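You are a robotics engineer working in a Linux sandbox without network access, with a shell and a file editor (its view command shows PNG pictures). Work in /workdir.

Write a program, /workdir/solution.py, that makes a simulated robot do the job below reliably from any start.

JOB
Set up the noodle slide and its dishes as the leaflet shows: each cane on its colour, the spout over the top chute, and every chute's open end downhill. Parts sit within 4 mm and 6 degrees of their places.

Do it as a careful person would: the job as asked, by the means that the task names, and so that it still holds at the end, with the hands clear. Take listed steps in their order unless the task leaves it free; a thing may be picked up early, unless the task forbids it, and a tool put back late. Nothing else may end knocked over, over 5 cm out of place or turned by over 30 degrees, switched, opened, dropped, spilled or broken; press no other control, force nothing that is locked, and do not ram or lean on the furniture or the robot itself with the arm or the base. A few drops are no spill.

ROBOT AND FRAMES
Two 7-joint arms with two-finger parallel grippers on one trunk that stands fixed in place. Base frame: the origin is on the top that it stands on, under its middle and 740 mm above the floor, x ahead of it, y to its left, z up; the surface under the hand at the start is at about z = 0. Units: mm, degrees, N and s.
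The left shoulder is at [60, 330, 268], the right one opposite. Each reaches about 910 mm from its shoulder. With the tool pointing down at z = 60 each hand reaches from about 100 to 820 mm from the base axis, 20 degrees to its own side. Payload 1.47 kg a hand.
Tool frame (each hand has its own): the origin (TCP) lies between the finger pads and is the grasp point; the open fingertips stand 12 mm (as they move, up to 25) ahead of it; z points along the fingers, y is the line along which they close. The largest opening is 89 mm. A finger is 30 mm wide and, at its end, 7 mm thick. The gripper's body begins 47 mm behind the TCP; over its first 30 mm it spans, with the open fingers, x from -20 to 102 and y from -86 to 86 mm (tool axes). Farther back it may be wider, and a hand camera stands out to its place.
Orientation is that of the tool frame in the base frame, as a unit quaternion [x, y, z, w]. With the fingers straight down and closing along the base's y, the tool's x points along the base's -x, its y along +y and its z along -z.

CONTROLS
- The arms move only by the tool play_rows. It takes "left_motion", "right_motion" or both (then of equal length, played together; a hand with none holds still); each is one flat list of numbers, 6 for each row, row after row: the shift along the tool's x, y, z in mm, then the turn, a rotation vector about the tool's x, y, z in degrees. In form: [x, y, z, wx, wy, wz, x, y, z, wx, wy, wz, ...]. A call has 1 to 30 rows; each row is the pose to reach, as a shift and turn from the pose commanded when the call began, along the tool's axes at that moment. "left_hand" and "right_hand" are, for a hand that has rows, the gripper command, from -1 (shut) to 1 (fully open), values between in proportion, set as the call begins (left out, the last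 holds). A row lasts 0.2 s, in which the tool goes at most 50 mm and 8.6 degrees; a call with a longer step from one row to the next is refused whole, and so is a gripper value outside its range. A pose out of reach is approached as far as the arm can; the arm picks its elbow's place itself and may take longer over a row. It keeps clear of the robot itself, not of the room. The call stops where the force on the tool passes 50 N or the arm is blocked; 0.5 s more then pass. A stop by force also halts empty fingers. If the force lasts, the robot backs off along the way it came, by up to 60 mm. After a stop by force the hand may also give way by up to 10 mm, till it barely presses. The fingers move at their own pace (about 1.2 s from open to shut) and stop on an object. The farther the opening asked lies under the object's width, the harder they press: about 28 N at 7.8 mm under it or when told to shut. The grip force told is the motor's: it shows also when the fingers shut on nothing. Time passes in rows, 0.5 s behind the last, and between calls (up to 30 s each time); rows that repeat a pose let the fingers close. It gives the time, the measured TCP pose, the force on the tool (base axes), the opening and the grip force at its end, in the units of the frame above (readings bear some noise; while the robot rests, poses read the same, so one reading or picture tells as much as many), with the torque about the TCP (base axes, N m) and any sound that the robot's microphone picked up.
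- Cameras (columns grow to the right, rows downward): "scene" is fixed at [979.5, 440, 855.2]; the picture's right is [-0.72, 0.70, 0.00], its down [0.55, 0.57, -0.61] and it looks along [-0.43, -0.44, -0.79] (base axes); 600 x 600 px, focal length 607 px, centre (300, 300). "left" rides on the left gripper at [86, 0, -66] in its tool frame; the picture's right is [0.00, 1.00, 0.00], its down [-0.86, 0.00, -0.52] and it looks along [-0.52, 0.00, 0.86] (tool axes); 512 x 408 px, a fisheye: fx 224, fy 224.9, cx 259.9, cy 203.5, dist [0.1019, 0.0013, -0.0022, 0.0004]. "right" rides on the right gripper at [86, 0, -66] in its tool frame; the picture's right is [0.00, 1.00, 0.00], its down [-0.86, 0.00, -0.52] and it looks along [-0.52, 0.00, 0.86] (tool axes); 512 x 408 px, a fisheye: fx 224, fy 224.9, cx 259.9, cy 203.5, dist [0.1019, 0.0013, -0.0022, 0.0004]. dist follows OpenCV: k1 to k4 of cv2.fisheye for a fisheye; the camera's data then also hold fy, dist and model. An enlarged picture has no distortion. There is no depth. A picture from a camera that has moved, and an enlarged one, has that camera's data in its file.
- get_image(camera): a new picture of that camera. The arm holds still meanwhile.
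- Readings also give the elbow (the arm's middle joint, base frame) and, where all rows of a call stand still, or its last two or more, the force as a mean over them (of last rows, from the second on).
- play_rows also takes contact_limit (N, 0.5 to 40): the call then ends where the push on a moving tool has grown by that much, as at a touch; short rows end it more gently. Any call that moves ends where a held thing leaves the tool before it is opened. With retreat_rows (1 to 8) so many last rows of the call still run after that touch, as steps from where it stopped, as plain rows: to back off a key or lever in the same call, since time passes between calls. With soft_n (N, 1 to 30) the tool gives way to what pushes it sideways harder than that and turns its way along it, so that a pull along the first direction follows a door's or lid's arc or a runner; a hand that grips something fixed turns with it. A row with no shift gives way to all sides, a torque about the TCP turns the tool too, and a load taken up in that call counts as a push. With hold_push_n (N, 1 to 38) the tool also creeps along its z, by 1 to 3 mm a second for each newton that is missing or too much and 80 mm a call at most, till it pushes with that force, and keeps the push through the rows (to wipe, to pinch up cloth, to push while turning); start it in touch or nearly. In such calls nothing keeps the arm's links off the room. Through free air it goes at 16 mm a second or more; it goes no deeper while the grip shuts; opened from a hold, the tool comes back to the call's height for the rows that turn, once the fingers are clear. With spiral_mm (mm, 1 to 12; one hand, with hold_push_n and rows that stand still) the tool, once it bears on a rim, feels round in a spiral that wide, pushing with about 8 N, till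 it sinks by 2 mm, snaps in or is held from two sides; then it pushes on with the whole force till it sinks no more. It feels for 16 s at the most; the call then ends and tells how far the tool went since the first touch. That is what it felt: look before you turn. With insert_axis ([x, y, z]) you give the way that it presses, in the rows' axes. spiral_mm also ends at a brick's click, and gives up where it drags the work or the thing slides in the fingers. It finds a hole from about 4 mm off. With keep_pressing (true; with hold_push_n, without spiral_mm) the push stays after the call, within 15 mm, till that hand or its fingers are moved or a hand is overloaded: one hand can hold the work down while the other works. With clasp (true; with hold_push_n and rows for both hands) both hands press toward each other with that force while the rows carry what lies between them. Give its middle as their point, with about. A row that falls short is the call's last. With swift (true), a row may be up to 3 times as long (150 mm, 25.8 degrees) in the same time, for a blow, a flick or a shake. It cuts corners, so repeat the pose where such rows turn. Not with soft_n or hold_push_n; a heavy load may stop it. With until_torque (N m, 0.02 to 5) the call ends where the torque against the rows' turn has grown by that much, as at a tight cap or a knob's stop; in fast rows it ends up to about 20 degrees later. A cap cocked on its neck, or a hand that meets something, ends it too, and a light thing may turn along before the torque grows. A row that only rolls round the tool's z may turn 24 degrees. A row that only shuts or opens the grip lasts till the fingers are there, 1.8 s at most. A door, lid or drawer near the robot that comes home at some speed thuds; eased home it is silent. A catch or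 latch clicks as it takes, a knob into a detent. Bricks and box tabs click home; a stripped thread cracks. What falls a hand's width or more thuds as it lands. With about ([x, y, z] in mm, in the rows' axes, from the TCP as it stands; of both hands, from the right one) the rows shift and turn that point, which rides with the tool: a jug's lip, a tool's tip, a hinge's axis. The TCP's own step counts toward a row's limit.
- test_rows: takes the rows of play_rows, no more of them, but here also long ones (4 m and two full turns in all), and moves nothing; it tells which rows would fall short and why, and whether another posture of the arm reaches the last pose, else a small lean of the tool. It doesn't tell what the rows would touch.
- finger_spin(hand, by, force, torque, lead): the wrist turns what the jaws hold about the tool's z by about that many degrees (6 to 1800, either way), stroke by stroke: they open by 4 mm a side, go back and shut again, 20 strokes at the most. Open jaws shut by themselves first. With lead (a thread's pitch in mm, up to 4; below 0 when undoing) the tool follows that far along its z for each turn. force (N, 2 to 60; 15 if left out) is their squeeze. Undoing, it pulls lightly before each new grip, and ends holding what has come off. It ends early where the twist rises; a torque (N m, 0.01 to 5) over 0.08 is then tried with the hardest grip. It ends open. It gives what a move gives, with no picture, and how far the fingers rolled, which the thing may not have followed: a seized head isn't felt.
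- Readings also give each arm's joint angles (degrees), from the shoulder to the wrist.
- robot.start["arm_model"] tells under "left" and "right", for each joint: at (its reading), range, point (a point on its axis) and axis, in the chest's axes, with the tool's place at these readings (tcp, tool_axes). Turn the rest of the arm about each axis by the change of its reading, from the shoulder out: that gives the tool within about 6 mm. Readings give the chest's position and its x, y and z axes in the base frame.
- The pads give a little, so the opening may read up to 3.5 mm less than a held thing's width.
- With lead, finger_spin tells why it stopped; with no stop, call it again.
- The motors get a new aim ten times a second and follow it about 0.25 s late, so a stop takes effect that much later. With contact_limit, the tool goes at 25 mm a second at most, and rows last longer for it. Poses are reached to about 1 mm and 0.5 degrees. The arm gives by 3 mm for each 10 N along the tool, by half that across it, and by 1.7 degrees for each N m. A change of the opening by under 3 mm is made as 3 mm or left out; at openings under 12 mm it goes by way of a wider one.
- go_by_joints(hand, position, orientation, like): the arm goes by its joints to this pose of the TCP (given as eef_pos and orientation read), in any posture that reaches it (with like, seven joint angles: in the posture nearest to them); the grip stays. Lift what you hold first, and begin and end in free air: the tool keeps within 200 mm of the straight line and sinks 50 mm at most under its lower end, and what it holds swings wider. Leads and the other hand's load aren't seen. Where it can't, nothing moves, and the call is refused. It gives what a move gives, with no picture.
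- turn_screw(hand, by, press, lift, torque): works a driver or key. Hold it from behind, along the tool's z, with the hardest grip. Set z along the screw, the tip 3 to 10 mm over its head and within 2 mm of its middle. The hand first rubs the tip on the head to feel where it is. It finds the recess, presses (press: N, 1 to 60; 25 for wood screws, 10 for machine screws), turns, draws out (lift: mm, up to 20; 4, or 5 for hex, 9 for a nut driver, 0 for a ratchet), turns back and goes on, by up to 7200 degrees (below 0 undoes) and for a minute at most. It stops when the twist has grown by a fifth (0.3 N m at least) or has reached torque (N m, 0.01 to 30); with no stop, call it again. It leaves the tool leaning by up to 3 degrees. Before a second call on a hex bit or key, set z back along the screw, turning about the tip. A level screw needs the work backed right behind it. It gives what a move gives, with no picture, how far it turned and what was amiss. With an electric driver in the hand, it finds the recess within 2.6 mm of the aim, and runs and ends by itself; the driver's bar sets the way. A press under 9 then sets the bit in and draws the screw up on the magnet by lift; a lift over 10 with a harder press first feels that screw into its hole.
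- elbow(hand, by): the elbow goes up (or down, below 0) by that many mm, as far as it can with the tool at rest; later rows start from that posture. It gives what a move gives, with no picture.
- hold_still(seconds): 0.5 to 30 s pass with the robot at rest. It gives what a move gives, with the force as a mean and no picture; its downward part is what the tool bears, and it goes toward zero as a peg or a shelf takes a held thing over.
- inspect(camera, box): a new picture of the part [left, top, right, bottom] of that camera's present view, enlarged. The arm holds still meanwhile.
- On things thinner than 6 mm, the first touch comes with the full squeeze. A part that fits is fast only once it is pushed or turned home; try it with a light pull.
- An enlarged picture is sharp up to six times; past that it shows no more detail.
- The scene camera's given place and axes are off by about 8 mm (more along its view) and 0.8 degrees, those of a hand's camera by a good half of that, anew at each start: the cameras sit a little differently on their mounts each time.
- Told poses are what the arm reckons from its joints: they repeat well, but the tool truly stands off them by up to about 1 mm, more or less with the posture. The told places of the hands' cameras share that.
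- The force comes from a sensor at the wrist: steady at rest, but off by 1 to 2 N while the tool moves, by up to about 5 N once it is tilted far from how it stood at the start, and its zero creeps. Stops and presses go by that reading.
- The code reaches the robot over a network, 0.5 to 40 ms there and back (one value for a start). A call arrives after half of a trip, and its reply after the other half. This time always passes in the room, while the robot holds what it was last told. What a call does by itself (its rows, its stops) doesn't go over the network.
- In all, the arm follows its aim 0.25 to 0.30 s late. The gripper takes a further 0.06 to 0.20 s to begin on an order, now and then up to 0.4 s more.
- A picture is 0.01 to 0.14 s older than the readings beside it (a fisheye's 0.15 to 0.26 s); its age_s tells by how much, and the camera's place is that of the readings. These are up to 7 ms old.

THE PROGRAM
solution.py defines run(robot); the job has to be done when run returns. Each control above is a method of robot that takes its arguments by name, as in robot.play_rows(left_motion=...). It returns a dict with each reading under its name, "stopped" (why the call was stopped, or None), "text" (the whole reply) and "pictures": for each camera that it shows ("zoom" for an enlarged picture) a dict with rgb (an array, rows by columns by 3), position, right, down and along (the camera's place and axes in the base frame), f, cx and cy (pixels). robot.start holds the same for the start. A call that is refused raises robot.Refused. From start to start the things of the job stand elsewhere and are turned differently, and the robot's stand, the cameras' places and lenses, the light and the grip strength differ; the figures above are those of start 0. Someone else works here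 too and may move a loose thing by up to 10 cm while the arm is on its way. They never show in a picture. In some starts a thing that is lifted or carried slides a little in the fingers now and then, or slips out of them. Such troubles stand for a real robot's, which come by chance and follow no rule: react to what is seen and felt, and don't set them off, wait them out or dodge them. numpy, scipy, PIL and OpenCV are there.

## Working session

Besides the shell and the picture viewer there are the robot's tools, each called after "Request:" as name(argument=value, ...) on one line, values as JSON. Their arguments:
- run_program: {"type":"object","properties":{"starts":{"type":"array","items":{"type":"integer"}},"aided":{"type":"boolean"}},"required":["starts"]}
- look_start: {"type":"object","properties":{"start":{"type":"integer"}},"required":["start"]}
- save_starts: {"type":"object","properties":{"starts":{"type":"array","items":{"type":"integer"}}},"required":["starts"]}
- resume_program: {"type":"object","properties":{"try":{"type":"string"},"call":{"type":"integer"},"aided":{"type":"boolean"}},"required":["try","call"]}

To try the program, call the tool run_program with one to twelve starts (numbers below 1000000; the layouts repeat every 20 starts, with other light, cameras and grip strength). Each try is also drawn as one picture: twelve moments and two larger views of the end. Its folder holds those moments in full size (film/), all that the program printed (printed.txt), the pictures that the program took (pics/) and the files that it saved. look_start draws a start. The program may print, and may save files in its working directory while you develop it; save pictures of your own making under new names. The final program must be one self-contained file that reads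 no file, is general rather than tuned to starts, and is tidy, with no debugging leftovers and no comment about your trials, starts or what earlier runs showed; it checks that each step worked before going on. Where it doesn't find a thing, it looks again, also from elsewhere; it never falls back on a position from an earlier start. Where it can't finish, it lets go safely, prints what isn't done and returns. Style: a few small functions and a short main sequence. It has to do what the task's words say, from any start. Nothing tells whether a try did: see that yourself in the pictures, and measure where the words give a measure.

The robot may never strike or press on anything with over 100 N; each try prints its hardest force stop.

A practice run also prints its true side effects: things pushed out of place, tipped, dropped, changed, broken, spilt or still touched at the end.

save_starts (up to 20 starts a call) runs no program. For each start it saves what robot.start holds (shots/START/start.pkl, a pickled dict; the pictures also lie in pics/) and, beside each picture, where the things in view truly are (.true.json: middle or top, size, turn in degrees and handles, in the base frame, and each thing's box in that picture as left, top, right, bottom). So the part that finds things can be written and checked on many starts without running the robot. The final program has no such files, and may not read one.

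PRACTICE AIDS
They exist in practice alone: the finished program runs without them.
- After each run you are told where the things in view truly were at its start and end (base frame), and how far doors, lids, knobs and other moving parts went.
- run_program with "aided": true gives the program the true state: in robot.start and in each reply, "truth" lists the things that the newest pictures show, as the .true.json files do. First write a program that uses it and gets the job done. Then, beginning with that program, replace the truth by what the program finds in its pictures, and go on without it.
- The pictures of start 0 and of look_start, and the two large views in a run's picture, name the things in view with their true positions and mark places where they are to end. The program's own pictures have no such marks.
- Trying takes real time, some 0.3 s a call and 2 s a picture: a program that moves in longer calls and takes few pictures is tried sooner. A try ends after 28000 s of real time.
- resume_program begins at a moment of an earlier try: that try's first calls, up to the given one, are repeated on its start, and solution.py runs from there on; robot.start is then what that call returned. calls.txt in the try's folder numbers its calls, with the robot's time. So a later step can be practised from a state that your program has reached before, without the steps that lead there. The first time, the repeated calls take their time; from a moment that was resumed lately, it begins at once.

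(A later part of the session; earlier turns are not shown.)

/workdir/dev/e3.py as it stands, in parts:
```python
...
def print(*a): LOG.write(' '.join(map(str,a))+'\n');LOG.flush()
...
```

```bash
cd /workdir; cat src/g_steps.py; cat dev/debug.py; cat dev/st.py; cat lq
```

```text
# ---------------------------------------------------------------- the steps

def free_sockets(table, thing, cost):
    """Seats for a part with pins in its tray's sockets."""
    tray = table.fixed[TRAYS[thing.kind]]
    seats = [Seat(thing.kind, tray.pose @ socket @ spin(angle), PIN_LENGTH, thing.kind == "spout", cost)
             for socket in SOCKETS[thing.kind] for angle in (0, 180) if tray]
    ignored = [tray] if thing.lean < 15 else [tray, thing]
    cloud = cloud_of(other for other in table.things if other not in ignored)
    return [seat for seat in seats if clearance([seat.shape], [seat.pose], cloud) > 5]


def rests(table, thing, tilt, cost=0):
    """Free places on the trays where a part can be stood or laid, at this tilt, for a new grasp."""
    if thing.kind in SOCKETS and not tilt:
        return free_sockets(table, thing, cost)
    cloud = cloud_of(other for other in table.things if other is not thing)
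    low, tall = (KDTree(cloud[cloud[:, 2] > height, :2]) for height in (TRAY_TOP + 1, 25))
    trays, seats = filter(None, map(table.fixed.get, SIDES)), []
    for tray, x, yaw in itertools.product(trays, (-100, 0, 100), range(0, 360, 45) if tilt else [0]):
        attitude = spin(yaw) @ pitch(tilt) @ spin(np.copysign(90, thing.pose[2, 1]))
        spots = apply(tray.pose, grid(spaced(x - 45, x + 45, 10), spaced(-100, 100, 10), TRAY_TOP))
        outlines = (spots[:, None] + thing.resting(attitude, 0 * UP).points[:60])[..., :2]
        floor, room = (tree.query(outlines)[0].min(1) for tree in (low, tall))
        same_place = norm((spots - thing.middle)[:, :2], axis=1) < 50
        best = (floor.clip(0, 15) + room.clip(0, 150) / 15 - 30 * same_place).argmax()
        if room[best] > 25 and (floor[best] > 6 or tilt):
            at = thing.resting(attitude, spots[best]).pose
            seats.append(Seat(thing.kind, at, 36 if tilt else 10, cost=cost + 4 * (floor[best] <= 6)))
    return seats


def plans(table, seat, shunned):
    """Moves that help to fill the seat, best first, with None for those that can't be made.

    A part that can't go straight to its seat is first put there turned round, or is stood or laid down in the open;
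    so is one that is in the way.
    """
    def move(choices, seats, things=table.things):
        return choose_plan(table.rig.arms.values(), choices, seats, things, shunned)

    def aside(thing):
        upright, others = rests(table, thing, 0), [other for other in table.things if other is not thing]
        if thing.kind == seat.kind and thing.lean < 15:
            yield move([thing], [rest for rest in upright if move([rest], [seat], others)])
        yield move([thing], upright)
        upright += [seat, *turned] if thing.kind == seat.kind else []
        laid = rests(table, thing, 72 if thing.kind in ("lid", "basket") else 88)
        laid.sort(key=lambda rest: rest.cost + norm(rest.middle - thing.middle) / 100)
        easiest_laying = move([thing], laid)
        if easiest_laying:
            yield from (move([thing], [rest]) for rest in laid[:24] if move([rest], upright, others))
            yield easiest_laying

    def is_on_base(thing):
        return table.base.shape.distance(apply(inv(table.base.pose), thing.points[:100] * (1, 1, 0))).min() <= 0

    turned = [Seat(seat.kind, seat.pose @ spin(180), seat.depth, seat.kind == "spout", 4)] if seat.kind in KEYED else []
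    parts = [thing for thing in table.loose if thing.kind == seat.kind]
    fallen = sorted((thing for thing in parts if thing.lean > 15 or is_on_base(thing)), key=lambda thing: -thing.lean)
    for thing in table.loose:
        yield from aside(thing) if is_on_base(thing) and thing not in parts else ()
    for thing in fallen:
        yield move([thing], [seat, *(turned if thing.lean > 15 else []), *rests(table, thing, 0, 6)])
        yield from aside(thing)
    yield move(parts, [seat])
    for part in parts:
        for thing in sorted(table.loose, key=lambda thing: norm(thing.middle - part.middle)):
            yield from aside(thing) if norm(thing.middle - part.middle) < 170 and thing not in fallen else ()


def plan_move(table, seat, shunned):
    """The best move that can be made; if there is none, the parts are measured anew for the next try."""
    plan = next(filter(None, plans(table, seat, shunned)), None)
    if not plan:
        for thing in table.loose:
            if thing.kind == seat.kind:
                table.recheck(thing)
        raise Setback("it is not to be found" if table.missing[seat.kind] else "no hand can take it")
    return plan


def sighted(table, plan, *camera_names):
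    """The plan, suited to the part as the hand sees it from close by; None if that is not about where it should be."""
    seen = plan.thing.copy(plan.at)
    views = table.rig.look(seen.around(25), *camera_names)
    score = pin_down(seen, views, [thing for thing in table.things if thing is not plan.thing], 3, known=True)
    at = seen.pose if seen.kind in KEYED else nearest_turn(seen.pose, plan.at)
    source = at @ inv(plan.at) @ plan.source
    return plan._replace(at=at, source=source) if score > DOUBTFUL and is_near(source, plan.source, 7, 12) else None


def pick(table, plan):
    """Looks at the part once more, grasps it, checks the grip and lifts it."""
    arm, thing, grasp = plan.arm, plan.thing, plan.grasp
    table.park(but=arm)
    arm.grip(grasp.opening)
    table.go(arm, plan.source @ BACK_OFF)
    plan = sighted(table, plan, arm.name, "scene")
    if not plan:
        table.recheck(thing)
        raise Setback("it was not where it had been seen")
    arm.slide(plan.source @ BACK_OFF)
    between_fingers = arm.slide(plan.source, 5, contact_limit=4) and sighted(table, plan, arm.name)
    if between_fingers:
        arm.grip(0)
    if not between_fingers or not max(grasp.width - 5, 1) < arm.opening < grasp.width + 3:
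        let_go(arm, grasp)
        table.recheck(thing)
        raise Setback("the fingers did not get hold of it")
    table.remove(thing)
    arm.load, arm.load_width = thing.copy(inv(plan.source) @ plan.at), arm.opening
    arm.slide(along_z(LIFT) @ arm.pose, 6)


def line_up(table, arm, seat):
    """Brings the part in the hand over its seat by sight; gives the pose of the tool that seats it."""
    for slack in (3, 6, 9, 3, 3):
        views = table.rig.look(arm.held.around(45), arm.name, "scene")
        held = arm.held
        score = table.align(held, views, slid(held, arm.pose), slack)
        if score < DOUBTFUL or not is_near(held.pose, arm.held.pose, 40, 50):
            continue
        arm.load.pose = inv(arm.pose) @ held.pose
        target = seat.goal(held.pose) @ inv(arm.load.pose)
        hover = along_z(seat.depth + HOVER) @ target
        if is_near(hover, arm.pose, 4, 3.5):
            return target
        arm.slide(hover)
    raise Setback("it can't be lined up with its seat")


def hook_in(arm, target):
    """Sets the basin's far edge against the inside of its ring and levels it there; held by its wall, it would tip."""
    goal = target @ arm.load.pose
    away = unit((goal - target)[:3, 3] * (1, 1, 0))
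    edge = goal[:3, 3] + RING_BORE["basin"] * away
    over, *inside = (pose(edge + out * away + height * UP, tilt * np.cross(UP, away)) @ pose(-edge) @ target
                     for out, height, tilt in ((-4, 10, 6), (-4, 6, 6), (-3, 3, 6), (-1, 2.5, 6), (1, 2, 6),
                                               (1.3, 2, 4.5), (1.3, 2, 3), (1.3, 2, 1.5), (1, 2, 0), (0, 2, 0)))
    arm.slide(over)
    arm.follow(inside, contact_limit=12)


def sink(arm, seat, target):
    """Lowers the part till it touches, and tells whether it went into its seat; if not, lifts it off again."""
    arm.slide(along_z(seat.depth + 4) @ target)
    if seat.kind == "basin":
        hook_in(arm, target)
    touched = not arm.slide(along_z(-7) @ target, 1.5, contact_limit=6)
    if (touched or seat.lean > 15) and arm.pose[2, 3] - target[2, 3] < 0.45 * seat.depth:
        return True
    arm.slide(along_z(seat.depth + 4) @ target, 5)
    return False


def insert(table, plan):
    """Carries the part to its seat and feels for it, in ever wider circles round where it is seen."""
    arm, seat, hover = plan.arm, plan.seat, along_z(plan.seat.depth + HOVER)
    table.go(arm, along_z(seat.depth + LIFT) @ plan.target)
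    arm.slide(hover @ plan.target, 3, contact_limit=6)
    for radius in np.array([1, 2, 3]) * (0.7 if seat.depth < PIN_LENGTH else 1.5):
        target = line_up(table, arm, seat)
        shifts = [0 * UP] + [radius * spin(angle)[:3, 0] for angle in (0, 120, 240, 60, 180, 300)]
        if any(sink(arm, seat, pose(shift) @ target) for shift in shifts):
            return
        arm.slide(hover @ target)
    raise Setback("it does not go into its seat")


def let_go(arm, grasp):
    """Opens the fingers and draws them back; gives the part that they held."""
    thing, arm.load = arm.held, None
    arm.grip(grasp.opening)
    arm.slide(arm.pose @ BACK_OFF, 12)
    return thing


def put_back(table, plan):
    """Sets the part down where it came from or, failing that, where the hand is."""
    arm = plan.arm
    with suppress(Setback):
        table.go(arm, along_z(2 * LIFT) @ nearest_turn(plan.at, plan.source @ arm.load.pose) @ inv(arm.load.pose))
    if arm.load:
        arm.slide(along_z(-arm.held.bottom - 3) @ arm.pose, 2, contact_limit=6)
        table.recheck(let_go(arm, plan.grasp))


def advance(table, seat, shunned):
    """Makes one move towards filling the seat, and checks where the part has ended up."""
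    plan = plan_move(table, seat, shunned)
    shunned.append(plan.source)
    try:
        pick(table, plan)
        insert(table, plan)
    except Setback:
        table.hints.append(plan.arm.pose[:3, 3])
        if plan.arm.load:
            put_back(table, plan)
        raise
    thing = let_go(plan.arm, plan.grasp)
    seen = thing.copy()
    views = table.rig.look(seen.around(35), plan.arm.name, "scene")
    if table.align(seen, views, tipped(seen)) > DOUBTFUL and seat.holds(seen):
        table.add(seen)
    else:
        table.recheck(thing)


def attempt(what, action, *arguments, tries=1):
    """Tells whether the action worked at one of these tries."""
    for _ in range(tries):
        try:
            action(*arguments)
            return True
        except Setback as setback:
            print(f"{what}: {setback}")
    return False


def build(table):
    """Fills the seats in the leaflet's order, till all are seen to be filled or one has used up its tries."""
    tries, shunned = Counter(), defaultdict(list)
    while attempt("looking round", table.watch, tries=3):
        if not table.empty:
            attempt("last look", table.review, tries=3)
        seat = next(iter(table.empty), None)
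        if not seat or tries[seat] >= 12:
            return
        tries[seat] += 4 if table.missing[seat.kind] else 1
        attempt(seat.kind, advance, table, seat, shunned[seat])


def run(robot):
    table = Table(Rig(robot))
    if attempt("survey", table.survey, tries=4):
        build(table)
    attempt("parking", table.park, tries=3)
    print("Not done: " + ", ".join(seat.kind for seat in table.empty) if table.empty else "The noodle slide is set up.")


# ---- debug wrapper
import resource as _rs, pickle as _pk, time as _tm, traceback as _tb
np.set_printoptions(precision=1,suppress=True,linewidth=250)
_LOG=open('log.txt','w');_D={'views':[],'snaps':[]};_G={}
def _log(*a): _LOG.write(' '.join('%.2f'%x if isinstance(x,float) else str(x) for x in a)+'\n');_LOG.flush()
def _row(M): return np.r_[M[:3,3],np.degrees(M[:2,2]),np.degrees(np.arctan2(M[1,0],M[0,0]))]
def _true(t):
    c=[x for x in _G.get('truth',[]) if x['name'].replace(' banded','').endswith(t.kind)]
    if not c: return ''
    x=min(c,key=lambda x:norm(x['centre']-t.middle));return f"true-est {np.r_[x['centre'][:2]-t.middle[:2],x['foot_top_z'][0]-t.bottom]} tilt {x['tilt']} yaw {x['yaw']}"
def _fmt(x):
    if isinstance(x,Thing): return f'<{x.kind} {_row(x.pose)} {_true(x)}>'
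    if isinstance(x,View): return f'v{x.n}'
    if isinstance(x,Arm): return x.name
    if isinstance(x,Plan): return f'PLAN {x.arm.name} {_fmt(x.thing)} w {x.grasp.width}/{x.grasp.opening} seatc {x.seat.cost} src {_row(x.source)} roll {x.arm.roll(x.source):.0f} dst {_row(x.target)} roll {x.arm.roll(x.target):.0f}'
    if isinstance(x,np.ndarray): return str(_row(x) if x.shape==(4,4) else x)
    if isinstance(x,list): return ','.join(map(_fmt,x)) if x and isinstance(x[0],View) else ''
    if isinstance(x,Table): return ''
    return '%.2f'%x if isinstance(x,float) else str(x)
def _snap(name,a):
    T=_G.get('table');vs=[x for x in a if isinstance(x,list) and x and isinstance(x[0],View)]
    _D['snaps'].append(dict(name=name,views=[(v.n,v.pose.copy()) for v in (vs[0] if vs else [])],args=[(x.kind,x.pose.copy()) for x in a if isinstance(x,Thing)],built=[(t.kind,t.pose.copy()) for t in T.things if t not in T.loose],loose=[(t.kind,t.pose.copy()) for t in T.loose],cams={k:(c.mount.pose.copy(),c.cream,c.seat) for k,c in T.rig.cameras.items()},call=_G.get('n')))
    return len(_D['snaps'])-1
def _wrap(owner,name,enter=False,quiet=lambda:False):
    f=owner[name] if isinstance(owner,dict) else getattr(owner,name)
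    def g(*a,**k):
        if isinstance(a[0],Table): _G['table']=a[0]
        if quiet(): return f(*a,**k)
        t0=_tm.process_time();n=_snap(name,a);_G.setdefault('stack',[]).append(name)
        if enter: _log('>>',name,f's{n}','call',_G.get('n'),*map(_fmt,a))
        try: r=f(*a,**k)
        except Setback as e: _log('!!',name,e);raise
        finally: _G['stack'].pop()
        if not enter or r is not None: _log('  =',name,f's{n}-{_snap(name+" end",a)}',*map(_fmt,a),'->',_fmt(r),'cpu %.1f'%(_tm.process_time()-t0),'m%d'%(_rs.getrusage(0).ru_maxrss//1000))
        return r
    owner.__setitem__(name,g) if isinstance(owner,dict) else setattr(owner,name,g)
for _n in('search','study','survey','review','recheck'):_wrap(Table,_n,True)
for _n in('align','calibrate'):_wrap(Table,_n)
for _n in('advance','put_back'):_wrap(globals(),_n,True)
for _n in('plan_move','sink'):_wrap(globals(),_n)
_wrap(globals(),'pin_down',quiet=lambda:_G['stack'][-1:] in(['align'],['search']))
_sv=Table.survey
def _survey(self):
    _sv(self);_log('FIXED',*[_fmt(t) for t in (self.base,*self.fixed.values())])
Table.survey=_survey
_fb=Table.follow_base
def _follow_base(self,views):
    old=self.base.pose;_fb(self,views);_log('  = base s%d'%_snap('watch',[views]),_fmt(views),'moved',np.round(_row(inv(old)@self.base.pose)[[0,1,5]],2).tolist(),' '.join('%.2f'%match(t,views,self.things)[0] for t in [self.base,*self.built]))
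Table.follow_base=_follow_base
_ad=Table.add
def _add(self,t):
    new=getattr(t,'_k',0)==0;t._k=1;_ad(self,t)
    if new:_log('  + ',_fmt(t),'loose' if t in self.loose else 'BUILT %s'%_row(inv(self.built[-1].goal(t.pose))@t.pose))
Table.add=_add
_vi=View.__init__
def _vinit(self,picture,camera,parts):
    _vi(self,picture,camera,parts);self.n=len(_D['views'])
    _D['views'].append(dict(pic={**picture,'rgb':cv2.imencode('.png',picture['rgb'])[1]},cream=camera.cream,cam=_G['cam'],parts=[(p.kind,p.pose,p.shape.solids[-1].low[1]*2) for p in parts]))
View.__init__=_vinit
_rc=Rig.call
def _call(self,control,**k):
    if self.state['t']>_G.get('cap',5000):raise TimeoutError
    r=_rc(self,control,**k);_G['n']=_G.get('n',0)+1
    if control=='inspect':
        _G['cam']=k['camera'];_G['truth']=r.get('truth',[])+[x for x in _G.get('truth',[]) if x['t']==self.state['t'] or len(_G['table'].loose)<2]
        for x in _G['truth']:x.setdefault('t',self.state['t'])
        return r
    h=k.get('hand') or ('left' if 'left_motion' in k else 'right');a=self.arms[h]
    _log('    .',_G['n'],r['t'],h[0],control if control!='play_rows' else len(k[h+'_motion'])//6,*[x for x in k if 'motion' not in x and 'axis' not in x],_row(a.pose),'F',np.array(r[h+'_force']),'w',str(a.opening),'el',round(r[h+'_elbow'][2]),np.int32(r[h+'_joint angles']),r['stopped'] or '',*[f'{x}={r[x]}' for x in r if x not in self.robot.start and not any(w in x for w in('allow a turn','mean force','hardest press','so far'))])
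    return r
Rig.call=_call
_af=Arm.follow
def _follow(self,poses,**o):
    r=_af(self,poses,**o)
    if poses and not r and not o and not any('hand' in x for x in o):_log('        miss',r,(self.pose-poses[-1])[:3,3],as_row(self.pose@inv(poses[-1]))[3:])
    return r
Arm.follow=_follow
_run=run
def run(robot):
    t0=_tm.time()
    try:_run(robot)
    except Exception:_log(_tb.format_exc());print(_tb.format_exc()[-600:])
    finally:
        _log('END cpu',_tm.process_time(),'mem',_rs.getrusage(0).ru_maxrss//1000,'leaflet',_fmt(_G['table'].fixed.get('leaflet')),'real',_tm.time()-t0)
        T=_G['table']
        if T.base:_D['final']=robot.inspect(camera='scene',box=T.rig.cameras['scene'].box(np.eye(4),ball(T.base.middle+90*UP,215)))['pictures']['zoom']['rgb']
        _D['start']={**T.rig.state,'pictures':{k:{**c.picture,'rgb':c.picture['rgb'][:,:,:0]} for k,c in T.rig.cameras.items()}};b=_pk.dumps(_D)
        for i in range(0,len(b),19000000):open('log%02d.pkl'%(i//19000000),'wb').write(b[i:i+19000000])
import re,sys,subprocess
for run in sys.argv[1:]:
    L=subprocess.run(['./lg',run,'all'],capture_output=True,text=True).stdout.splitlines();out=[]
    for i,l in enumerate(L):
        if l.startswith('>> advance'): out.append('%d:%s '%(i+1,re.search('<([a-z]+)',l)[1]))
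        elif not out: continue
        elif '= sink' in l: out[-1]+='+' if '-> True' in l else '-'
        elif '= align' in l: out[-1]+='a' if float(l.split('->')[1].split()[0])>.36 else 'A'
        elif '>> recheck' in l: out[-1]+=' R(%s)'%re.search('<([a-z]+)',l)[1]
        elif '>> search' in l: out[-1]+='S'
        elif '>> review' in l: out.append('%d:review'%(i+1))
        elif '!! advance' in l or 'Error' in l: out[-1]+='!'+l[11:40]
        elif l.startswith('END'): out.append(l)
    print(run,'; '.join(o for o in out if not o.endswith(' a+a')))
#!/bin/bash
# lq RUN a b : compact events
./lg $1 $2 $3 400 | grep -v 'go_by_joints\|^>> study\|= study' | sed -E 's/= plan_move.*PLAN/PLAN/; s/ (te|true-est) (\[[^]]*\]) tilt ([0-9]+) yaw [-0-9.]+/ te\2/g; s/ el [0-9]+ \[[^]]*\]//; s/(= sink).*->/\1/; s/(>> advance s[0-9]+ call [0-9]+ <[a-z ]+).*/\1/' | if [ -z "$4" ]; then grep -v '^ [0-9]'; else cat; fi | cut -c1-190
```

```bash
cd /workdir; ./build final; rm -rf tmp/src_027; cp -r src tmp/src_027; md5sum solution.py; grep -n "open(\|_log\|pickle" solution.py
```

```text
1749 solution.py
462d2576a566875093b55e006231ce2a  solution.py
```

Request:
run_program(starts=[80,82,84,86,87,88,95,105,99,91,92,94], aided=false)

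```text
start 80: the program ran to its end; ended at 1226 s after 708 calls; force stops 0; side effects: none; picture: runs/027_start80/film.png
truly, at the start (base frame, mm): noodle slide base middle [533.0, -40.0, 18.0], turned -7.0 degrees; basin middle [640.0, -245.0, 23.0], turned 107.0 degrees; draining basket middle [602.0, -401.0, 28.0], turned -180.0 degrees; dipping cup middle [545.0, -235.0, 29.0], turned 90.0 degrees; dipping cup middle [501.0, -321.0, 29.0], turned -79.0 degrees; ginger pot middle [495.0, -389.0, 22.0], turned -30.0 degrees; pot lid middle [421.0, -398.0, 20.0], turned -10.0 degrees; yellow banded cane middle [379.0, 249.0, 25.0], turned -75.0 degrees; yellow banded cane middle [483.0, 188.0, 31.0], turned -50.0 degrees; bamboo chute middle [675.0, 275.0, 36.0], turned 90.0 degrees; blue banded cane middle [435.0, 129.0, 48.0], turned -161.0 degrees; blue banded cane middle [475.0, 295.0, 54.0], turned 90.0 degrees; bamboo chute middle [607.0, 275.0, 36.0], turned 90.0 degrees; red banded cane middle [430.0, 335.0, 76.0], turned 90.0 degrees; red banded cane middle [475.0, 375.0, 76.0], turned 90.0 degrees; bamboo chute middle [539.0, 275.0, 36.0], turned 90.0 degrees
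truly, at the end (base frame, mm): noodle slide base middle [533.0, -40.0, 18.0], turned -7.0 degrees; basin middle [450.0, -91.0, 33.0], turned 28.0 degrees; draining basket middle [450.0, -91.0, 42.0], turned -116.0 degrees; dipping cup middle [508.0, -16.0, 39.0], turned 99.0 degrees; dipping cup middle [575.0, -44.0, 39.0], turned -122.0 degrees; ginger pot middle [439.0, -2.0, 32.0], turned 12.0 degrees; pot lid middle [439.0, -2.0, 55.0], turned -180.0 degrees; yellow banded cane middle [602.0, -126.0, 41.0], turned -17.0 degrees; yellow banded cane middle [522.0, -116.0, 41.0], turned -60.0 degrees; bamboo chute middle [562.0, -120.0, 83.0], turned 173.0 degrees; blue banded cane middle [641.0, 3.0, 64.0], turned 88.0 degrees; blue banded cane middle [631.0, -76.0, 64.0], turned -166.0 degrees; bamboo chute middle [636.0, -37.0, 128.0], turned -97.0 degrees; red banded cane middle [513.0, 43.0, 86.0], turned 109.0 degrees; red banded cane middle [592.0, 34.0, 86.0], turned -15.0 degrees; bamboo chute middle [552.0, 38.0, 173.0], turned -7.0 degrees
The noodle slide is set up.

start 82: the program ran to its end; ended at 1115 s after 661 calls; force stops 0; side effects: none; picture: runs/027_start82/film.png
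truly, at the start (base frame, mm): noodle slide base middle [538.0, -10.0, 18.0], turned 86.0 degrees; basin middle [644.0, -247.0, 23.0], turned 91.0 degrees; draining basket middle [645.0, -367.0, 28.0], turned 91.0 degrees; dipping cup middle [539.0, -228.0, 29.0], turned 91.0 degrees; dipping cup middle [517.0, -307.0, 29.0], turned 130.0 degrees; ginger pot middle [476.0, -409.0, 22.0], turned 64.0 degrees; pot lid middle [413.0, -385.0, 20.0], turned 0.0 degrees; yellow banded cane middle [424.0, 235.0, 31.0], turned 118.0 degrees; yellow banded cane middle [493.0, 236.0, 31.0], turned -178.0 degrees; bamboo chute middle [675.0, 275.0, 36.0], turned 90.0 degrees; blue banded cane middle [332.0, 281.0, 48.0], turned 40.0 degrees; blue banded cane middle [475.0, 295.0, 54.0], turned 90.0 degrees; bamboo chute middle [607.0, 275.0, 36.0], turned 90.0 degrees; red banded cane middle [430.0, 335.0, 76.0], turned 90.0 degrees; red banded cane middle [475.0, 375.0, 76.0], turned 90.0 degrees; bamboo chute middle [539.0, 275.0, 36.0], turned 90.0 degrees
truly, at the end (base frame, mm): noodle slide base middle [538.0, -10.0, 18.0], turned 86.0 degrees; basin middle [592.0, -92.0, 33.0], turned 29.0 degrees; draining basket middle [592.0, -92.0, 42.0], turned 146.0 degrees; dipping cup middle [516.0, -36.0, 39.0], turned -68.0 degrees; dipping cup middle [541.0, 33.0, 39.0], turned 55.0 degrees; ginger pot middle [504.0, -106.0, 32.0], turned 11.0 degrees; pot lid middle [504.0, -106.0, 55.0], turned -132.0 degrees; yellow banded cane middle [620.0, 62.0, 41.0], turned 87.0 degrees; yellow banded cane middle [615.0, -18.0, 41.0], turned 96.0 degrees; bamboo chute middle [459.0, 6.0, 173.0], turned 86.0 degrees; blue banded cane middle [570.0, 90.0, 64.0], turned -58.0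 degrees; blue banded cane middle [490.0, 96.0, 64.0], turned -162.0 degrees; bamboo chute middle [618.0, 22.0, 83.0], turned -94.0 degrees; red banded cane middle [462.0, 46.0, 86.0], turned 38.0 degrees; red banded cane middle [456.0, -34.0, 86.0], turned -37.0 degrees; bamboo chute middle [530.0, 93.0, 128.0], turned -4.0 degrees
basket: it was not where it had been seen
The noodle slide is set up.

start 84: the program ran to its end; ended at 1232 s after 741 calls; force stops 0; side effects: none; picture: runs/027_start84/film.png
truly, at the start (base frame, mm): noodle slide base middle [592.0, -64.0, 18.0], turned 95.0 degrees; basin middle [650.0, -305.0, 23.0], turned 90.0 degrees; draining basket middle [650.0, -425.0, 28.0], turned 90.0 degrees; dipping cup middle [545.0, -285.0, 29.0], turned 90.0 degrees; dipping cup middle [561.0, -358.0, 29.0], turned 89.0 degrees; ginger pot middle [561.0, -425.0, 22.0], turned 171.0 degrees; pot lid middle [450.0, -445.0, 20.0], turned 90.0 degrees; yellow banded cane middle [302.0, 267.0, 25.0], turned 65.0 degrees; yellow banded cane middle [487.0, 130.0, 31.0], turned -116.0 degrees; bamboo chute middle [675.0, 225.0, 36.0], turned 90.0 degrees; blue banded cane middle [350.0, 183.0, 48.0], turned -34.0 degrees; blue banded cane middle [475.0, 245.0, 54.0], turned 90.0 degrees; bamboo chute middle [607.0, 225.0, 36.0], turned 90.0 degrees; red banded cane middle [430.0, 285.0, 76.0], turned 90.0 degrees; red banded cane middle [475.0, 325.0, 76.0], turned 90.0 degrees; bamboo chute middle [539.0, 225.0, 36.0], turned 90.0 degrees
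truly, at the end (base frame, mm): noodle slide base middle [593.0, -64.0, 18.0], turned 95.0 degrees; basin middle [660.0, -136.0, 33.0], turned -20.0 degrees; draining basket middle [660.0, -137.0, 42.0], turned -141.0 degrees; dipping cup middle [575.0, -94.0, 39.0], turned -66.0 degrees; dipping cup middle [589.0, -23.0, 39.0], turned 150.0 degrees; ginger pot middle [574.0, -165.0, 32.0], turned -37.0 degrees; pot lid middle [574.0, -165.0, 55.0], turned 88.0 degrees; yellow banded cane middle [669.0, -60.0, 41.0], turned 110.0 degrees; yellow banded cane middle [662.0, 20.0, 41.0], turned -138.0 degrees; bamboo chute middle [666.0, -20.0, 83.0], turned -85.0 degrees; blue banded cane middle [608.0, 40.0, 64.0], turned 143.0 degrees; blue banded cane middle [529.0, 32.0, 64.0], turned 8.0 degrees; bamboo chute middle [569.0, 36.0, 128.0], turned 5.0 degrees; red banded cane middle [516.0, -102.0, 86.0], turned 116.0 degrees; red banded cane middle [508.0, -22.0, 86.0], turned 47.0 degrees; bamboo chute middle [512.0, -62.0, 173.0], turned 95.0 degrees
cup: the fingers did not get hold of it
white cane: it slipped out of the fingers
The noodle slide is set up.

start 86: the program ran to its end; ended at 1312 s after 754 calls; force stops 0; side effects: none; picture: runs/027_start86/film.png
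truly, at the start (base frame, mm): noodle slide base middle [558.0, -15.0, 18.0], turned 90.0 degrees; basin middle [650.0, -255.0, 23.0], turned 90.0 degrees; draining basket middle [650.0, -375.0, 28.0], turned 90.0 degrees; dipping cup middle [543.0, -350.0, 29.0], turned 22.0 degrees; dipping cup middle [483.0, -281.0, 29.0], turned 95.0 degrees; ginger pot middle [552.0, -417.0, 22.0], turned 57.0 degrees; pot lid middle [450.0, -395.0, 20.0], turned 90.0 degrees; yellow banded cane middle [429.0, 282.0, 31.0], turned 22.0 degrees; yellow banded cane middle [491.0, 235.0, 31.0], turned -22.0 degrees; bamboo chute middle [675.0, 275.0, 36.0], turned 90.0 degrees; blue banded cane middle [358.0, 249.0, 48.0], turned -115.0 degrees; blue banded cane middle [475.0, 295.0, 54.0], turned 90.0 degrees; bamboo chute middle [607.0, 275.0, 36.0], turned 90.0 degrees; red banded cane middle [430.0, 335.0, 76.0], turned 90.0 degrees; red banded cane middle [475.0, 375.0, 76.0], turned 90.0 degrees; bamboo chute middle [539.0, 275.0, 36.0], turned 90.0 degrees
truly, at the end (base frame, mm): noodle slide base middle [558.0, -15.0, 18.0], turned 90.0 degrees; basin middle [618.0, -93.0, 33.0], turned 139.0 degrees; draining basket middle [618.0, -92.0, 42.0], turned -61.0 degrees; dipping cup middle [537.0, -43.0, 39.0], turned -105.0 degrees; dipping cup middle [558.0, 27.0, 39.0], turned -123.0 degrees; ginger pot middle [530.0, -113.0, 32.0], turned 116.0 degrees; pot lid middle [530.0, -113.0, 55.0], turned 157.0 degrees; yellow banded cane middle [635.0, 63.0, 41.0], turned 60.0 degrees; yellow banded cane middle [635.0, -17.0, 41.0], turned -109.0 degrees; bamboo chute middle [478.0, -5.0, 173.0], turned 90.0 degrees; blue banded cane middle [583.0, 87.0, 64.0], turned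 140.0 degrees; blue banded cane middle [503.0, 87.0, 64.0], turned 4.0 degrees; bamboo chute middle [635.0, 23.0, 83.0], turned -90.0 degrees; red banded cane middle [477.0, -45.0, 86.0], turned 56.0 degrees; red banded cane middle [478.0, 35.0, 86.0], turned 62.0 degrees; bamboo chute middle [543.0, 87.0, 128.0], turned 0.0 degrees
The noodle slide is set up.

start 87: the program ran to its end; ended at 1087 s after 632 calls; force stops 0; side effects: none; picture: runs/027_start87/film.png
truly, at the start (base frame, mm): noodle slide base middle [577.0, -67.0, 18.0], turned 96.0 degrees; basin middle [651.0, -314.0, 23.0], turned 87.0 degrees; draining basket middle [669.0, -457.0, 28.0], turned -65.0 degrees; dipping cup middle [525.0, -297.0, 29.0], turned -49.0 degrees; dipping cup middle [543.0, -368.0, 29.0], turned 87.0 degrees; ginger pot middle [552.0, -449.0, 22.0], turned 61.0 degrees; pot lid middle [423.0, -434.0, 20.0], turned -114.0 degrees; yellow banded cane middle [420.0, 157.0, 31.0], turned -128.0 degrees; yellow banded cane middle [384.0, 335.0, 25.0], turned 23.0 degrees; bamboo chute middle [675.0, 225.0, 36.0], turned 90.0 degrees; blue banded cane middle [322.0, 236.0, 48.0], turned 123.0 degrees; blue banded cane middle [475.0, 245.0, 54.0], turned 90.0 degrees; bamboo chute middle [607.0, 225.0, 36.0], turned 90.0 degrees; red banded cane middle [430.0, 285.0, 76.0], turned 90.0 degrees; red banded cane middle [475.0, 325.0, 76.0], turned 90.0 degrees; bamboo chute middle [539.0, 225.0, 36.0], turned 90.0 degrees
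truly, at the end (base frame, mm): noodle slide base middle [578.0, -67.0, 18.0], turned 96.0 degrees; basin middle [647.0, -137.0, 33.0], turned 99.0 degrees; draining basket middle [647.0, -137.0, 42.0], turned 137.0 degrees; dipping cup middle [573.0, -25.0, 39.0], turned 57.0 degrees; dipping cup middle [562.0, -97.0, 39.0], turned -27.0 degrees; ginger pot middle [562.0, -167.0, 32.0], turned -145.0 degrees; pot lid middle [562.0, -167.0, 55.0], turned 25.0 degrees; yellow banded cane middle [646.0, 19.0, 41.0], turned -158.0 degrees; yellow banded cane middle [654.0, -61.0, 41.0], turned 34.0 degrees; bamboo chute middle [650.0, -21.0, 83.0], turned -84.0 degrees; blue banded cane middle [591.0, 36.0, 64.0], turned 39.0 degrees; blue banded cane middle [512.0, 28.0, 64.0], turned 158.0 degrees; bamboo chute middle [552.0, 32.0, 128.0], turned 6.0 degrees; red banded cane middle [501.0, -106.0, 86.0], turned -13.0 degrees; red banded cane middle [492.0, -26.0, 86.0], turned 59.0 degrees; bamboo chute middle [497.0, -66.0, 173.0], turned 96.0 degrees
The noodle slide is set up.

start 88: the program ran to its end; ended at 1259 s after 725 calls; force stops 0; side effects: none; picture: runs/027_start88/film.png
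truly, at the start (base frame, mm): noodle slide base middle [549.0, -22.0, 18.0], turned -83.0 degrees; basin middle [658.0, -266.0, 23.0], turned 87.0 degrees; draining basket middle [652.0, -385.0, 28.0], turned 87.0 degrees; dipping cup middle [568.0, -231.0, 29.0], turned 154.0 degrees; dipping cup middle [550.0, -320.0, 29.0], turned 87.0 degrees; ginger pot middle [531.0, -422.0, 22.0], turned 144.0 degrees; pot lid middle [451.0, -396.0, 20.0], turned 87.0 degrees; yellow banded cane middle [436.0, 197.0, 31.0], turned 88.0 degrees; yellow banded cane middle [475.0, 215.0, 31.0], turned 90.0 degrees; bamboo chute middle [675.0, 275.0, 36.0], turned 90.0 degrees; blue banded cane middle [277.0, 297.0, 48.0], turned 47.0 degrees; blue banded cane middle [475.0, 295.0, 54.0], turned 90.0 degrees; bamboo chute middle [607.0, 275.0, 36.0], turned 90.0 degrees; red banded cane middle [430.0, 335.0, 76.0], turned 90.0 degrees; red banded cane middle [475.0, 375.0, 76.0], turned 90.0 degrees; bamboo chute middle [539.0, 275.0, 36.0], turned 90.0 degrees
truly, at the end (base frame, mm): noodle slide base middle [549.0, -22.0, 18.0], turned -83.0 degrees; basin middle [479.0, 46.0, 33.0], turned -173.0 degrees; draining basket middle [479.0, 46.0, 42.0], turned 159.0 degrees; dipping cup middle [566.0, 9.0, 39.0], turned -167.0 degrees; dipping cup middle [555.0, -63.0, 39.0], turned -153.0 degrees; ginger pot middle [563.0, 79.0, 32.0], turned -57.0 degrees; pot lid middle [564.0, 79.0, 55.0], turned 137.0 degrees; yellow banded cane middle [482.0, -109.0, 41.0], turned 118.0 degrees; yellow banded cane middle [472.0, -30.0, 41.0], turned -58.0 degrees; bamboo chute middle [477.0, -70.0, 83.0], turned 97.0 degrees; blue banded cane middle [537.0, -126.0, 64.0], turned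 -2.0 degrees; blue banded cane middle [616.0, -116.0, 64.0], turned -52.0 degrees; bamboo chute middle [577.0, -121.0, 128.0], turned -173.0 degrees; red banded cane middle [624.0, 18.0, 86.0], turned -173.0 degrees; red banded cane middle [634.0, -61.0, 86.0], turned 122.0 degrees; bamboo chute middle [629.0, -21.0, 173.0], turned -83.0 degrees
basket: it was not where it had been seen
chute: the fingers did not get hold of it
The noodle slide is set up.

start 95: the program ran to its end; ended at 1510 s after 854 calls; force stops 0; side effects: none; picture: runs/027_start95/film.png
truly, at the start (base frame, mm): noodle slide base middle [552.0, -19.0, 18.0], turned -84.0 degrees; basin middle [666.0, -236.0, 23.0], turned -169.0 degrees; draining basket middle [682.0, -386.0, 28.0], turned -79.0 degrees; dipping cup middle [521.0, -238.0, 29.0], turned -5.0 degrees; dipping cup middle [545.0, -315.0, 29.0], turned 90.0 degrees; ginger pot middle [480.0, -327.0, 22.0], turned -108.0 degrees; pot lid middle [450.0, -395.0, 20.0], turned 90.0 degrees; yellow banded cane middle [430.0, 255.0, 31.0], turned 169.0 degrees; yellow banded cane middle [475.0, 215.0, 31.0], turned 90.0 degrees; bamboo chute middle [675.0, 275.0, 36.0], turned 90.0 degrees; blue banded cane middle [348.0, 243.0, 48.0], turned -173.0 degrees; blue banded cane middle [475.0, 295.0, 54.0], turned 90.0 degrees; bamboo chute middle [607.0, 275.0, 36.0], turned 90.0 degrees; red banded cane middle [430.0, 335.0, 76.0], turned 90.0 degrees; red banded cane middle [475.0, 375.0, 76.0], turned 90.0 degrees; bamboo chute middle [539.0, 275.0, 36.0], turned 90.0 degrees
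truly, at the end (base frame, mm): noodle slide base middle [552.0, -19.0, 18.0], turned -84.0 degrees; basin middle [485.0, 51.0, 33.0], turned -46.0 degrees; draining basket middle [484.0, 51.0, 42.0], turned -54.0 degrees; dipping cup middle [569.0, 12.0, 39.0], turned -45.0 degrees; dipping cup middle [556.0, -61.0, 39.0], turned 44.0 degrees; ginger pot middle [570.0, 82.0, 32.0], turned -59.0 degrees; pot lid middle [570.0, 82.0, 55.0], turned 148.0 degrees; yellow banded cane middle [475.0, -25.0, 41.0], turned -145.0 degrees; yellow banded cane middle [483.0, -104.0, 41.0], turned 162.0 degrees; bamboo chute middle [578.0, -118.0, 128.0], turned -174.0 degrees; blue banded cane middle [538.0, -122.0, 64.0], turned -149.0 degrees; blue banded cane middle [617.0, -114.0, 64.0], turned -60.0 degrees; bamboo chute middle [480.0, -65.0, 83.0], turned 96.0 degrees; red banded cane middle [637.0, -60.0, 86.0], turned -69.0 degrees; red banded cane middle [628.0, 19.0, 86.0], turned 21.0 degrees; bamboo chute middle [633.0, -20.0, 173.0], turned -84.0 degrees
spout: the fingers did not get hold of it
spout: it slipped out of the fingers
The noodle slide is set up.

start 105: the program ran to its end; ended at 1485 s after 845 calls; force stops 0; side effects: none; picture: runs/027_start105/film.png
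truly, at the start (base frame, mm): noodle slide base middle [569.0, -20.0, 18.0], turned 91.0 degrees; basin middle [663.0, -239.0, 23.0], turned 17.0 degrees; draining basket middle [629.0, -392.0, 28.0], turned 1.0 degrees; dipping cup middle [520.0, -227.0, 29.0], turned -117.0 degrees; dipping cup middle [506.0, -318.0, 29.0], turned -71.0 degrees; ginger pot middle [545.0, -395.0, 22.0], turned 90.0 degrees; pot lid middle [450.0, -395.0, 20.0], turned 90.0 degrees; yellow banded cane middle [426.0, 204.0, 31.0], turned -152.0 degrees; yellow banded cane middle [475.0, 215.0, 31.0], turned 90.0 degrees; bamboo chute middle [675.0, 275.0, 36.0], turned 90.0 degrees; blue banded cane middle [313.0, 254.0, 48.0], turned 146.0 degrees; blue banded cane middle [475.0, 295.0, 54.0], turned 90.0 degrees; bamboo chute middle [607.0, 275.0, 36.0], turned 90.0 degrees; red banded cane middle [430.0, 335.0, 76.0], turned 90.0 degrees; red banded cane middle [475.0, 375.0, 76.0], turned 90.0 degrees; bamboo chute middle [539.0, 275.0, 36.0], turned 90.0 degrees
truly, at the end (base frame, mm): noodle slide base middle [569.0, -20.0, 18.0], turned 91.0 degrees; basin middle [631.0, -96.0, 33.0], turned 92.0 degrees; draining basket middle [631.0, -95.0, 42.0], turned 179.0 degrees; dipping cup middle [568.0, 22.0, 39.0], turned -5.0 degrees; dipping cup middle [549.0, -49.0, 39.0], turned 98.0 degrees; ginger pot middle [545.0, -119.0, 32.0], turned -129.0 degrees; pot lid middle [545.0, -119.0, 55.0], turned 137.0 degrees; yellow banded cane middle [644.0, 60.0, 41.0], turned -121.0 degrees; yellow banded cane middle [646.0, -20.0, 41.0], turned -52.0 degrees; bamboo chute middle [645.0, 20.0, 83.0], turned -89.0 degrees; blue banded cane middle [591.0, 83.0, 64.0], turned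 -34.0 degrees; blue banded cane middle [511.0, 80.0, 64.0], turned -9.0 degrees; bamboo chute middle [489.0, -12.0, 173.0], turned 92.0 degrees; red banded cane middle [489.0, -52.0, 86.0], turned -54.0 degrees; red banded cane middle [487.0, 28.0, 86.0], turned 85.0 degrees; bamboo chute middle [551.0, 81.0, 128.0], turned 1.0 degrees
spout: the fingers did not get hold of it
spout: the fingers did not get hold of it
spout: it was not where it had been seen
The noodle slide is set up.

start 99: the program ran to its end; ended at 1209 s after 693 calls; force stops 0; side effects: none; picture: runs/027_start99/film.png
truly, at the start (base frame, mm): noodle slide base middle [582.0, -125.0, 18.0], turned -92.0 degrees; basin middle [650.0, -355.0, 23.0], turned 90.0 degrees; draining basket middle [650.0, -475.0, 28.0], turned 90.0 degrees; dipping cup middle [545.0, -335.0, 29.0], turned 90.0 degrees; dipping cup middle [515.0, -431.0, 29.0], turned -159.0 degrees; ginger pot middle [441.0, -510.0, 22.0], turned -151.0 degrees; pot lid middle [363.0, -482.0, 14.0], turned -5.0 degrees; yellow banded cane middle [337.0, 175.0, 25.0], turned -89.0 degrees; yellow banded cane middle [475.0, 115.0, 31.0], turned 90.0 degrees; bamboo chute middle [675.0, 175.0, 36.0], turned 90.0 degrees; blue banded cane middle [317.0, 116.0, 48.0], turned -27.0 degrees; blue banded cane middle [482.0, 163.0, 54.0], turned -156.0 degrees; bamboo chute middle [607.0, 175.0, 36.0], turned 90.0 degrees; red banded cane middle [430.0, 235.0, 76.0], turned 90.0 degrees; red banded cane middle [475.0, 275.0, 76.0], turned 90.0 degrees; bamboo chute middle [539.0, 175.0, 36.0], turned 90.0 degrees
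truly, at the end (base frame, mm): noodle slide base middle [582.0, -124.0, 18.0], turned -92.0 degrees; basin middle [524.0, -45.0, 33.0], turned -53.0 degrees; draining basket middle [523.0, -44.0, 42.0], turned 121.0 degrees; dipping cup middle [602.0, -97.0, 39.0], turned -18.0 degrees; dipping cup middle [580.0, -166.0, 39.0], turned 114.0 degrees; ginger pot middle [613.0, -27.0, 32.0], turned -24.0 degrees; pot lid middle [613.0, -27.0, 55.0], turned 107.0 degrees; yellow banded cane middle [503.0, -200.0, 41.0], turned -36.0 degrees; yellow banded cane middle [505.0, -120.0, 41.0], turned -78.0 degrees; bamboo chute middle [504.0, -160.0, 83.0], turned 88.0 degrees; blue banded cane middle [554.0, -225.0, 64.0], turned 1.0 degrees; blue banded cane middle [634.0, -228.0, 64.0], turned 176.0 degrees; bamboo chute middle [662.0, -137.0, 173.0], turned -92.0 degrees; red banded cane middle [663.0, -97.0, 86.0], turned 165.0 degrees; red banded cane middle [660.0, -177.0, 86.0], turned -103.0 degrees; bamboo chute middle [594.0, -227.0, 128.0], turned 178.0 degrees
basin: it was not where it had been seen
The noodle slide is set up.

start 91: the program ran to its end; ended at 1311 s after 735 calls; force stops 0; side effects: none; picture: runs/027_start91/film.png
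truly, at the start (base frame, mm): noodle slide base middle [614.0, -20.0, 18.0], turned 86.0 degrees; basin middle [650.0, -255.0, 23.0], turned 90.0 degrees; draining basket middle [642.0, -407.0, 28.0], turned -79.0 degrees; dipping cup middle [525.0, -217.0, 29.0], turned 173.0 degrees; dipping cup middle [545.0, -315.0, 29.0], turned 90.0 degrees; ginger pot middle [541.0, -370.0, 22.0], turned -89.0 degrees; pot lid middle [450.0, -395.0, 20.0], turned 90.0 degrees; yellow banded cane middle [379.0, 252.0, 25.0], turned -62.0 degrees; yellow banded cane middle [475.0, 215.0, 31.0], turned 90.0 degrees; bamboo chute middle [675.0, 275.0, 36.0], turned 90.0 degrees; blue banded cane middle [421.0, 189.0, 54.0], turned 158.0 degrees; blue banded cane middle [470.0, 334.0, 54.0], turned 98.0 degrees; bamboo chute middle [607.0, 275.0, 36.0], turned 90.0 degrees; red banded cane middle [430.0, 335.0, 76.0], turned 90.0 degrees; red banded cane middle [475.0, 375.0, 76.0], turned 90.0 degrees; bamboo chute middle [539.0, 275.0, 36.0], turned 90.0 degrees
truly, at the end (base frame, mm): noodle slide base middle [614.0, -20.0, 18.0], turned 86.0 degrees; basin middle [669.0, -101.0, 33.0], turned -128.0 degrees; draining basket middle [669.0, -102.0, 42.0], turned 123.0 degrees; dipping cup middle [592.0, -47.0, 39.0], turned -43.0 degrees; dipping cup middle [617.0, 22.0, 39.0], turned 97.0 degrees; ginger pot middle [580.0, -115.0, 32.0], turned 58.0 degrees; pot lid middle [580.0, -115.0, 55.0], turned 108.0 degrees; yellow banded cane middle [697.0, 52.0, 41.0], turned 17.0 degrees; yellow banded cane middle [691.0, -27.0, 41.0], turned 172.0 degrees; bamboo chute middle [694.0, 13.0, 83.0], turned -94.0 degrees; blue banded cane middle [567.0, 86.0, 64.0], turned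 108.0 degrees; blue banded cane middle [646.0, 80.0, 64.0], turned -3.0 degrees; bamboo chute middle [535.0, -4.0, 173.0], turned 86.0 degrees; red banded cane middle [532.0, -44.0, 86.0], turned -53.0 degrees; red banded cane middle [538.0, 36.0, 86.0], turned 100.0 degrees; bamboo chute middle [606.0, 83.0, 128.0], turned -4.0 degrees
The noodle slide is set up.

start 92: the program ran to its end; ended at 1138 s after 675 calls; force stops 0; side effects: none; picture: runs/027_start92/film.png
truly, at the start (base frame, mm): noodle slide base middle [558.0, -19.0, 18.0], turned 94.0 degrees; basin middle [650.0, -255.0, 23.0], turned 90.0 degrees; draining basket middle [678.0, -398.0, 28.0], turned 18.0 degrees; dipping cup middle [514.0, -222.0, 29.0], turned 67.0 degrees; dipping cup middle [539.0, -336.0, 29.0], turned -9.0 degrees; ginger pot middle [521.0, -416.0, 22.0], turned -106.0 degrees; pot lid middle [450.0, -395.0, 20.0], turned 90.0 degrees; yellow banded cane middle [430.0, 175.0, 31.0], turned 90.0 degrees; yellow banded cane middle [475.0, 215.0, 31.0], turned 90.0 degrees; bamboo chute middle [675.0, 275.0, 36.0], turned 90.0 degrees; blue banded cane middle [319.0, 293.0, 48.0], turned -84.0 degrees; blue banded cane middle [475.0, 295.0, 54.0], turned 90.0 degrees; bamboo chute middle [607.0, 275.0, 36.0], turned 90.0 degrees; red banded cane middle [430.0, 335.0, 76.0], turned 90.0 degrees; red banded cane middle [475.0, 375.0, 76.0], turned 90.0 degrees; bamboo chute middle [539.0, 275.0, 36.0], turned 90.0 degrees
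truly, at the end (base frame, mm): noodle slide base middle [558.0, -19.0, 18.0], turned 94.0 degrees; basin middle [625.0, -92.0, 33.0], turned -144.0 degrees; draining basket middle [625.0, -93.0, 42.0], turned 88.0 degrees; dipping cup middle [541.0, -48.0, 39.0], turned 6.0 degrees; dipping cup middle [556.0, 23.0, 39.0], turned -164.0 degrees; ginger pot middle [538.0, -118.0, 32.0], turned -163.0 degrees; pot lid middle [538.0, -118.0, 55.0], turned 133.0 degrees; yellow banded cane middle [636.0, -16.0, 41.0], turned 134.0 degrees; yellow banded cane middle [630.0, 64.0, 41.0], turned 114.0 degrees; bamboo chute middle [633.0, 24.0, 83.0], turned -86.0 degrees; blue banded cane middle [577.0, 84.0, 64.0], turned 109.0 degrees; blue banded cane middle [497.0, 79.0, 64.0], turned 138.0 degrees; bamboo chute middle [537.0, 82.0, 128.0], turned 3.0 degrees; red banded cane middle [481.0, -54.0, 86.0], turned -121.0 degrees; red banded cane middle [476.0, 26.0, 86.0], turned -14.0 degrees; bamboo chute middle [478.0, -15.0, 173.0], turned 94.0 degrees
cup: it was not where it had been seen
The noodle slide is set up.

start 94: the program ran to its end; ended at 1183 s after 702 calls; force stops 0; side effects: none; picture: runs/027_start94/film.png
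truly, at the start (base frame, mm): noodle slide base middle [586.0, -13.0, 18.0], turned 89.0 degrees; basin middle [650.0, -255.0, 23.0], turned 90.0 degrees; draining basket middle [651.0, -386.0, 28.0], turned -17.0 degrees; dipping cup middle [545.0, -235.0, 29.0], turned 90.0 degrees; dipping cup middle [542.0, -329.0, 29.0], turned 153.0 degrees; ginger pot middle [511.0, -394.0, 22.0], turned 88.0 degrees; pot lid middle [417.0, -390.0, 20.0], turned -33.0 degrees; yellow banded cane middle [361.0, 323.0, 25.0], turned -70.0 degrees; yellow banded cane middle [481.0, 216.0, 31.0], turned 90.0 degrees; bamboo chute middle [681.0, 277.0, 36.0], turned 90.0 degrees; blue banded cane middle [418.0, 185.0, 54.0], turned 177.0 degrees; blue banded cane middle [484.0, 259.0, 54.0], turned 60.0 degrees; bamboo chute middle [613.0, 277.0, 36.0], turned 90.0 degrees; red banded cane middle [436.0, 336.0, 76.0], turned 90.0 degrees; red banded cane middle [480.0, 376.0, 76.0], turned 90.0 degrees; bamboo chute middle [545.0, 277.0, 36.0], turned 90.0 degrees
truly, at the end (base frame, mm): noodle slide base middle [586.0, -13.0, 18.0], turned 89.0 degrees; basin middle [646.0, -91.0, 33.0], turned 87.0 degrees; draining basket middle [648.0, -91.0, 42.0], turned 62.0 degrees; dipping cup middle [566.0, -41.0, 39.0], turned -148.0 degrees; dipping cup middle [587.0, 29.0, 39.0], turned -162.0 degrees; ginger pot middle [558.0, -111.0, 32.0], turned 103.0 degrees; pot lid middle [558.0, -111.0, 55.0], turned -26.0 degrees; yellow banded cane middle [664.0, 64.0, 41.0], turned 0.0 degrees; yellow banded cane middle [663.0, -16.0, 41.0], turned -58.0 degrees; bamboo chute middle [664.0, 24.0, 83.0], turned -91.0 degrees; blue banded cane middle [533.0, 90.0, 64.0], turned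 -66.0 degrees; blue banded cane middle [613.0, 89.0, 64.0], turned -76.0 degrees; bamboo chute middle [573.0, 89.0, 128.0], turned -1.0 degrees; red banded cane middle [507.0, 38.0, 86.0], turned 130.0 degrees; red banded cane middle [505.0, -42.0, 86.0], turned 139.0 degrees; bamboo chute middle [506.0, -2.0, 173.0], turned 89.0 degrees
basket: it was not where it had been seen
lid: it slipped out of the fingers
The noodle slide is set up.
```

```bash
cd /workdir; ls runs/027_start95 runs/027_start95/film; ls runs/027_start95/pics | tail -8; python3 -c "
from PIL import Image
import glob
print(Image.open('runs/027_start95/film.png').size)
for f in sorted(glob.glob('runs/027_start95/film/*'))[-3:]: print(f, Image.open(f).size if f.endswith('png') or f.endswith('jpg') else '')
"; cat dev/fin.py
```

```text
runs/027_start95:
calls.txt
film
film.png
pics
printed.txt
solution.py

runs/027_start95/film:
00_0s.png
01_40s.png
02_77s.png
03_165s.png
04_251s.png
05_356s.png
06_491s.png
07_680s.png
08_931s.png
09_1112s.png
10_1319s.png
11_1510s.png
896_zoom.json
896_zoom.png
900_zoom.json
900_zoom.png
904_zoom.json
904_zoom.png
907_zoom.json
907_zoom.png
(1280, 1000)
runs/027_start95/film/09_1112s.png (640, 400)
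runs/027_start95/film/10_1319s.png (640, 400)
runs/027_start95/film/11_1510s.png (640, 400)
import sys,pickle,numpy as np,cv2,glob
ims=[]
for d in sorted(glob.glob(f'runs/{sys.argv[1]}_*')):
    try: D=pickle.loads(b''.join(open(f,'rb').read() for f in sorted(glob.glob(d+'/log*.pkl'))))
    except Exception as e: print(d,e);continue
    im=cv2.resize(D['final'],(560,560),interpolation=cv2.INTER_AREA).copy();cv2.putText(im,d[5:],(5,20),0,.7,(255,0,0),2);ims.append(im)
while len(ims)%4: ims.append(0*ims[0])
cv2.imwrite('tmp/a.png',np.vstack([np.hstack(ims[i:i+4]) for i in range(0,len(ims),4)])[:,:,::-1])
```

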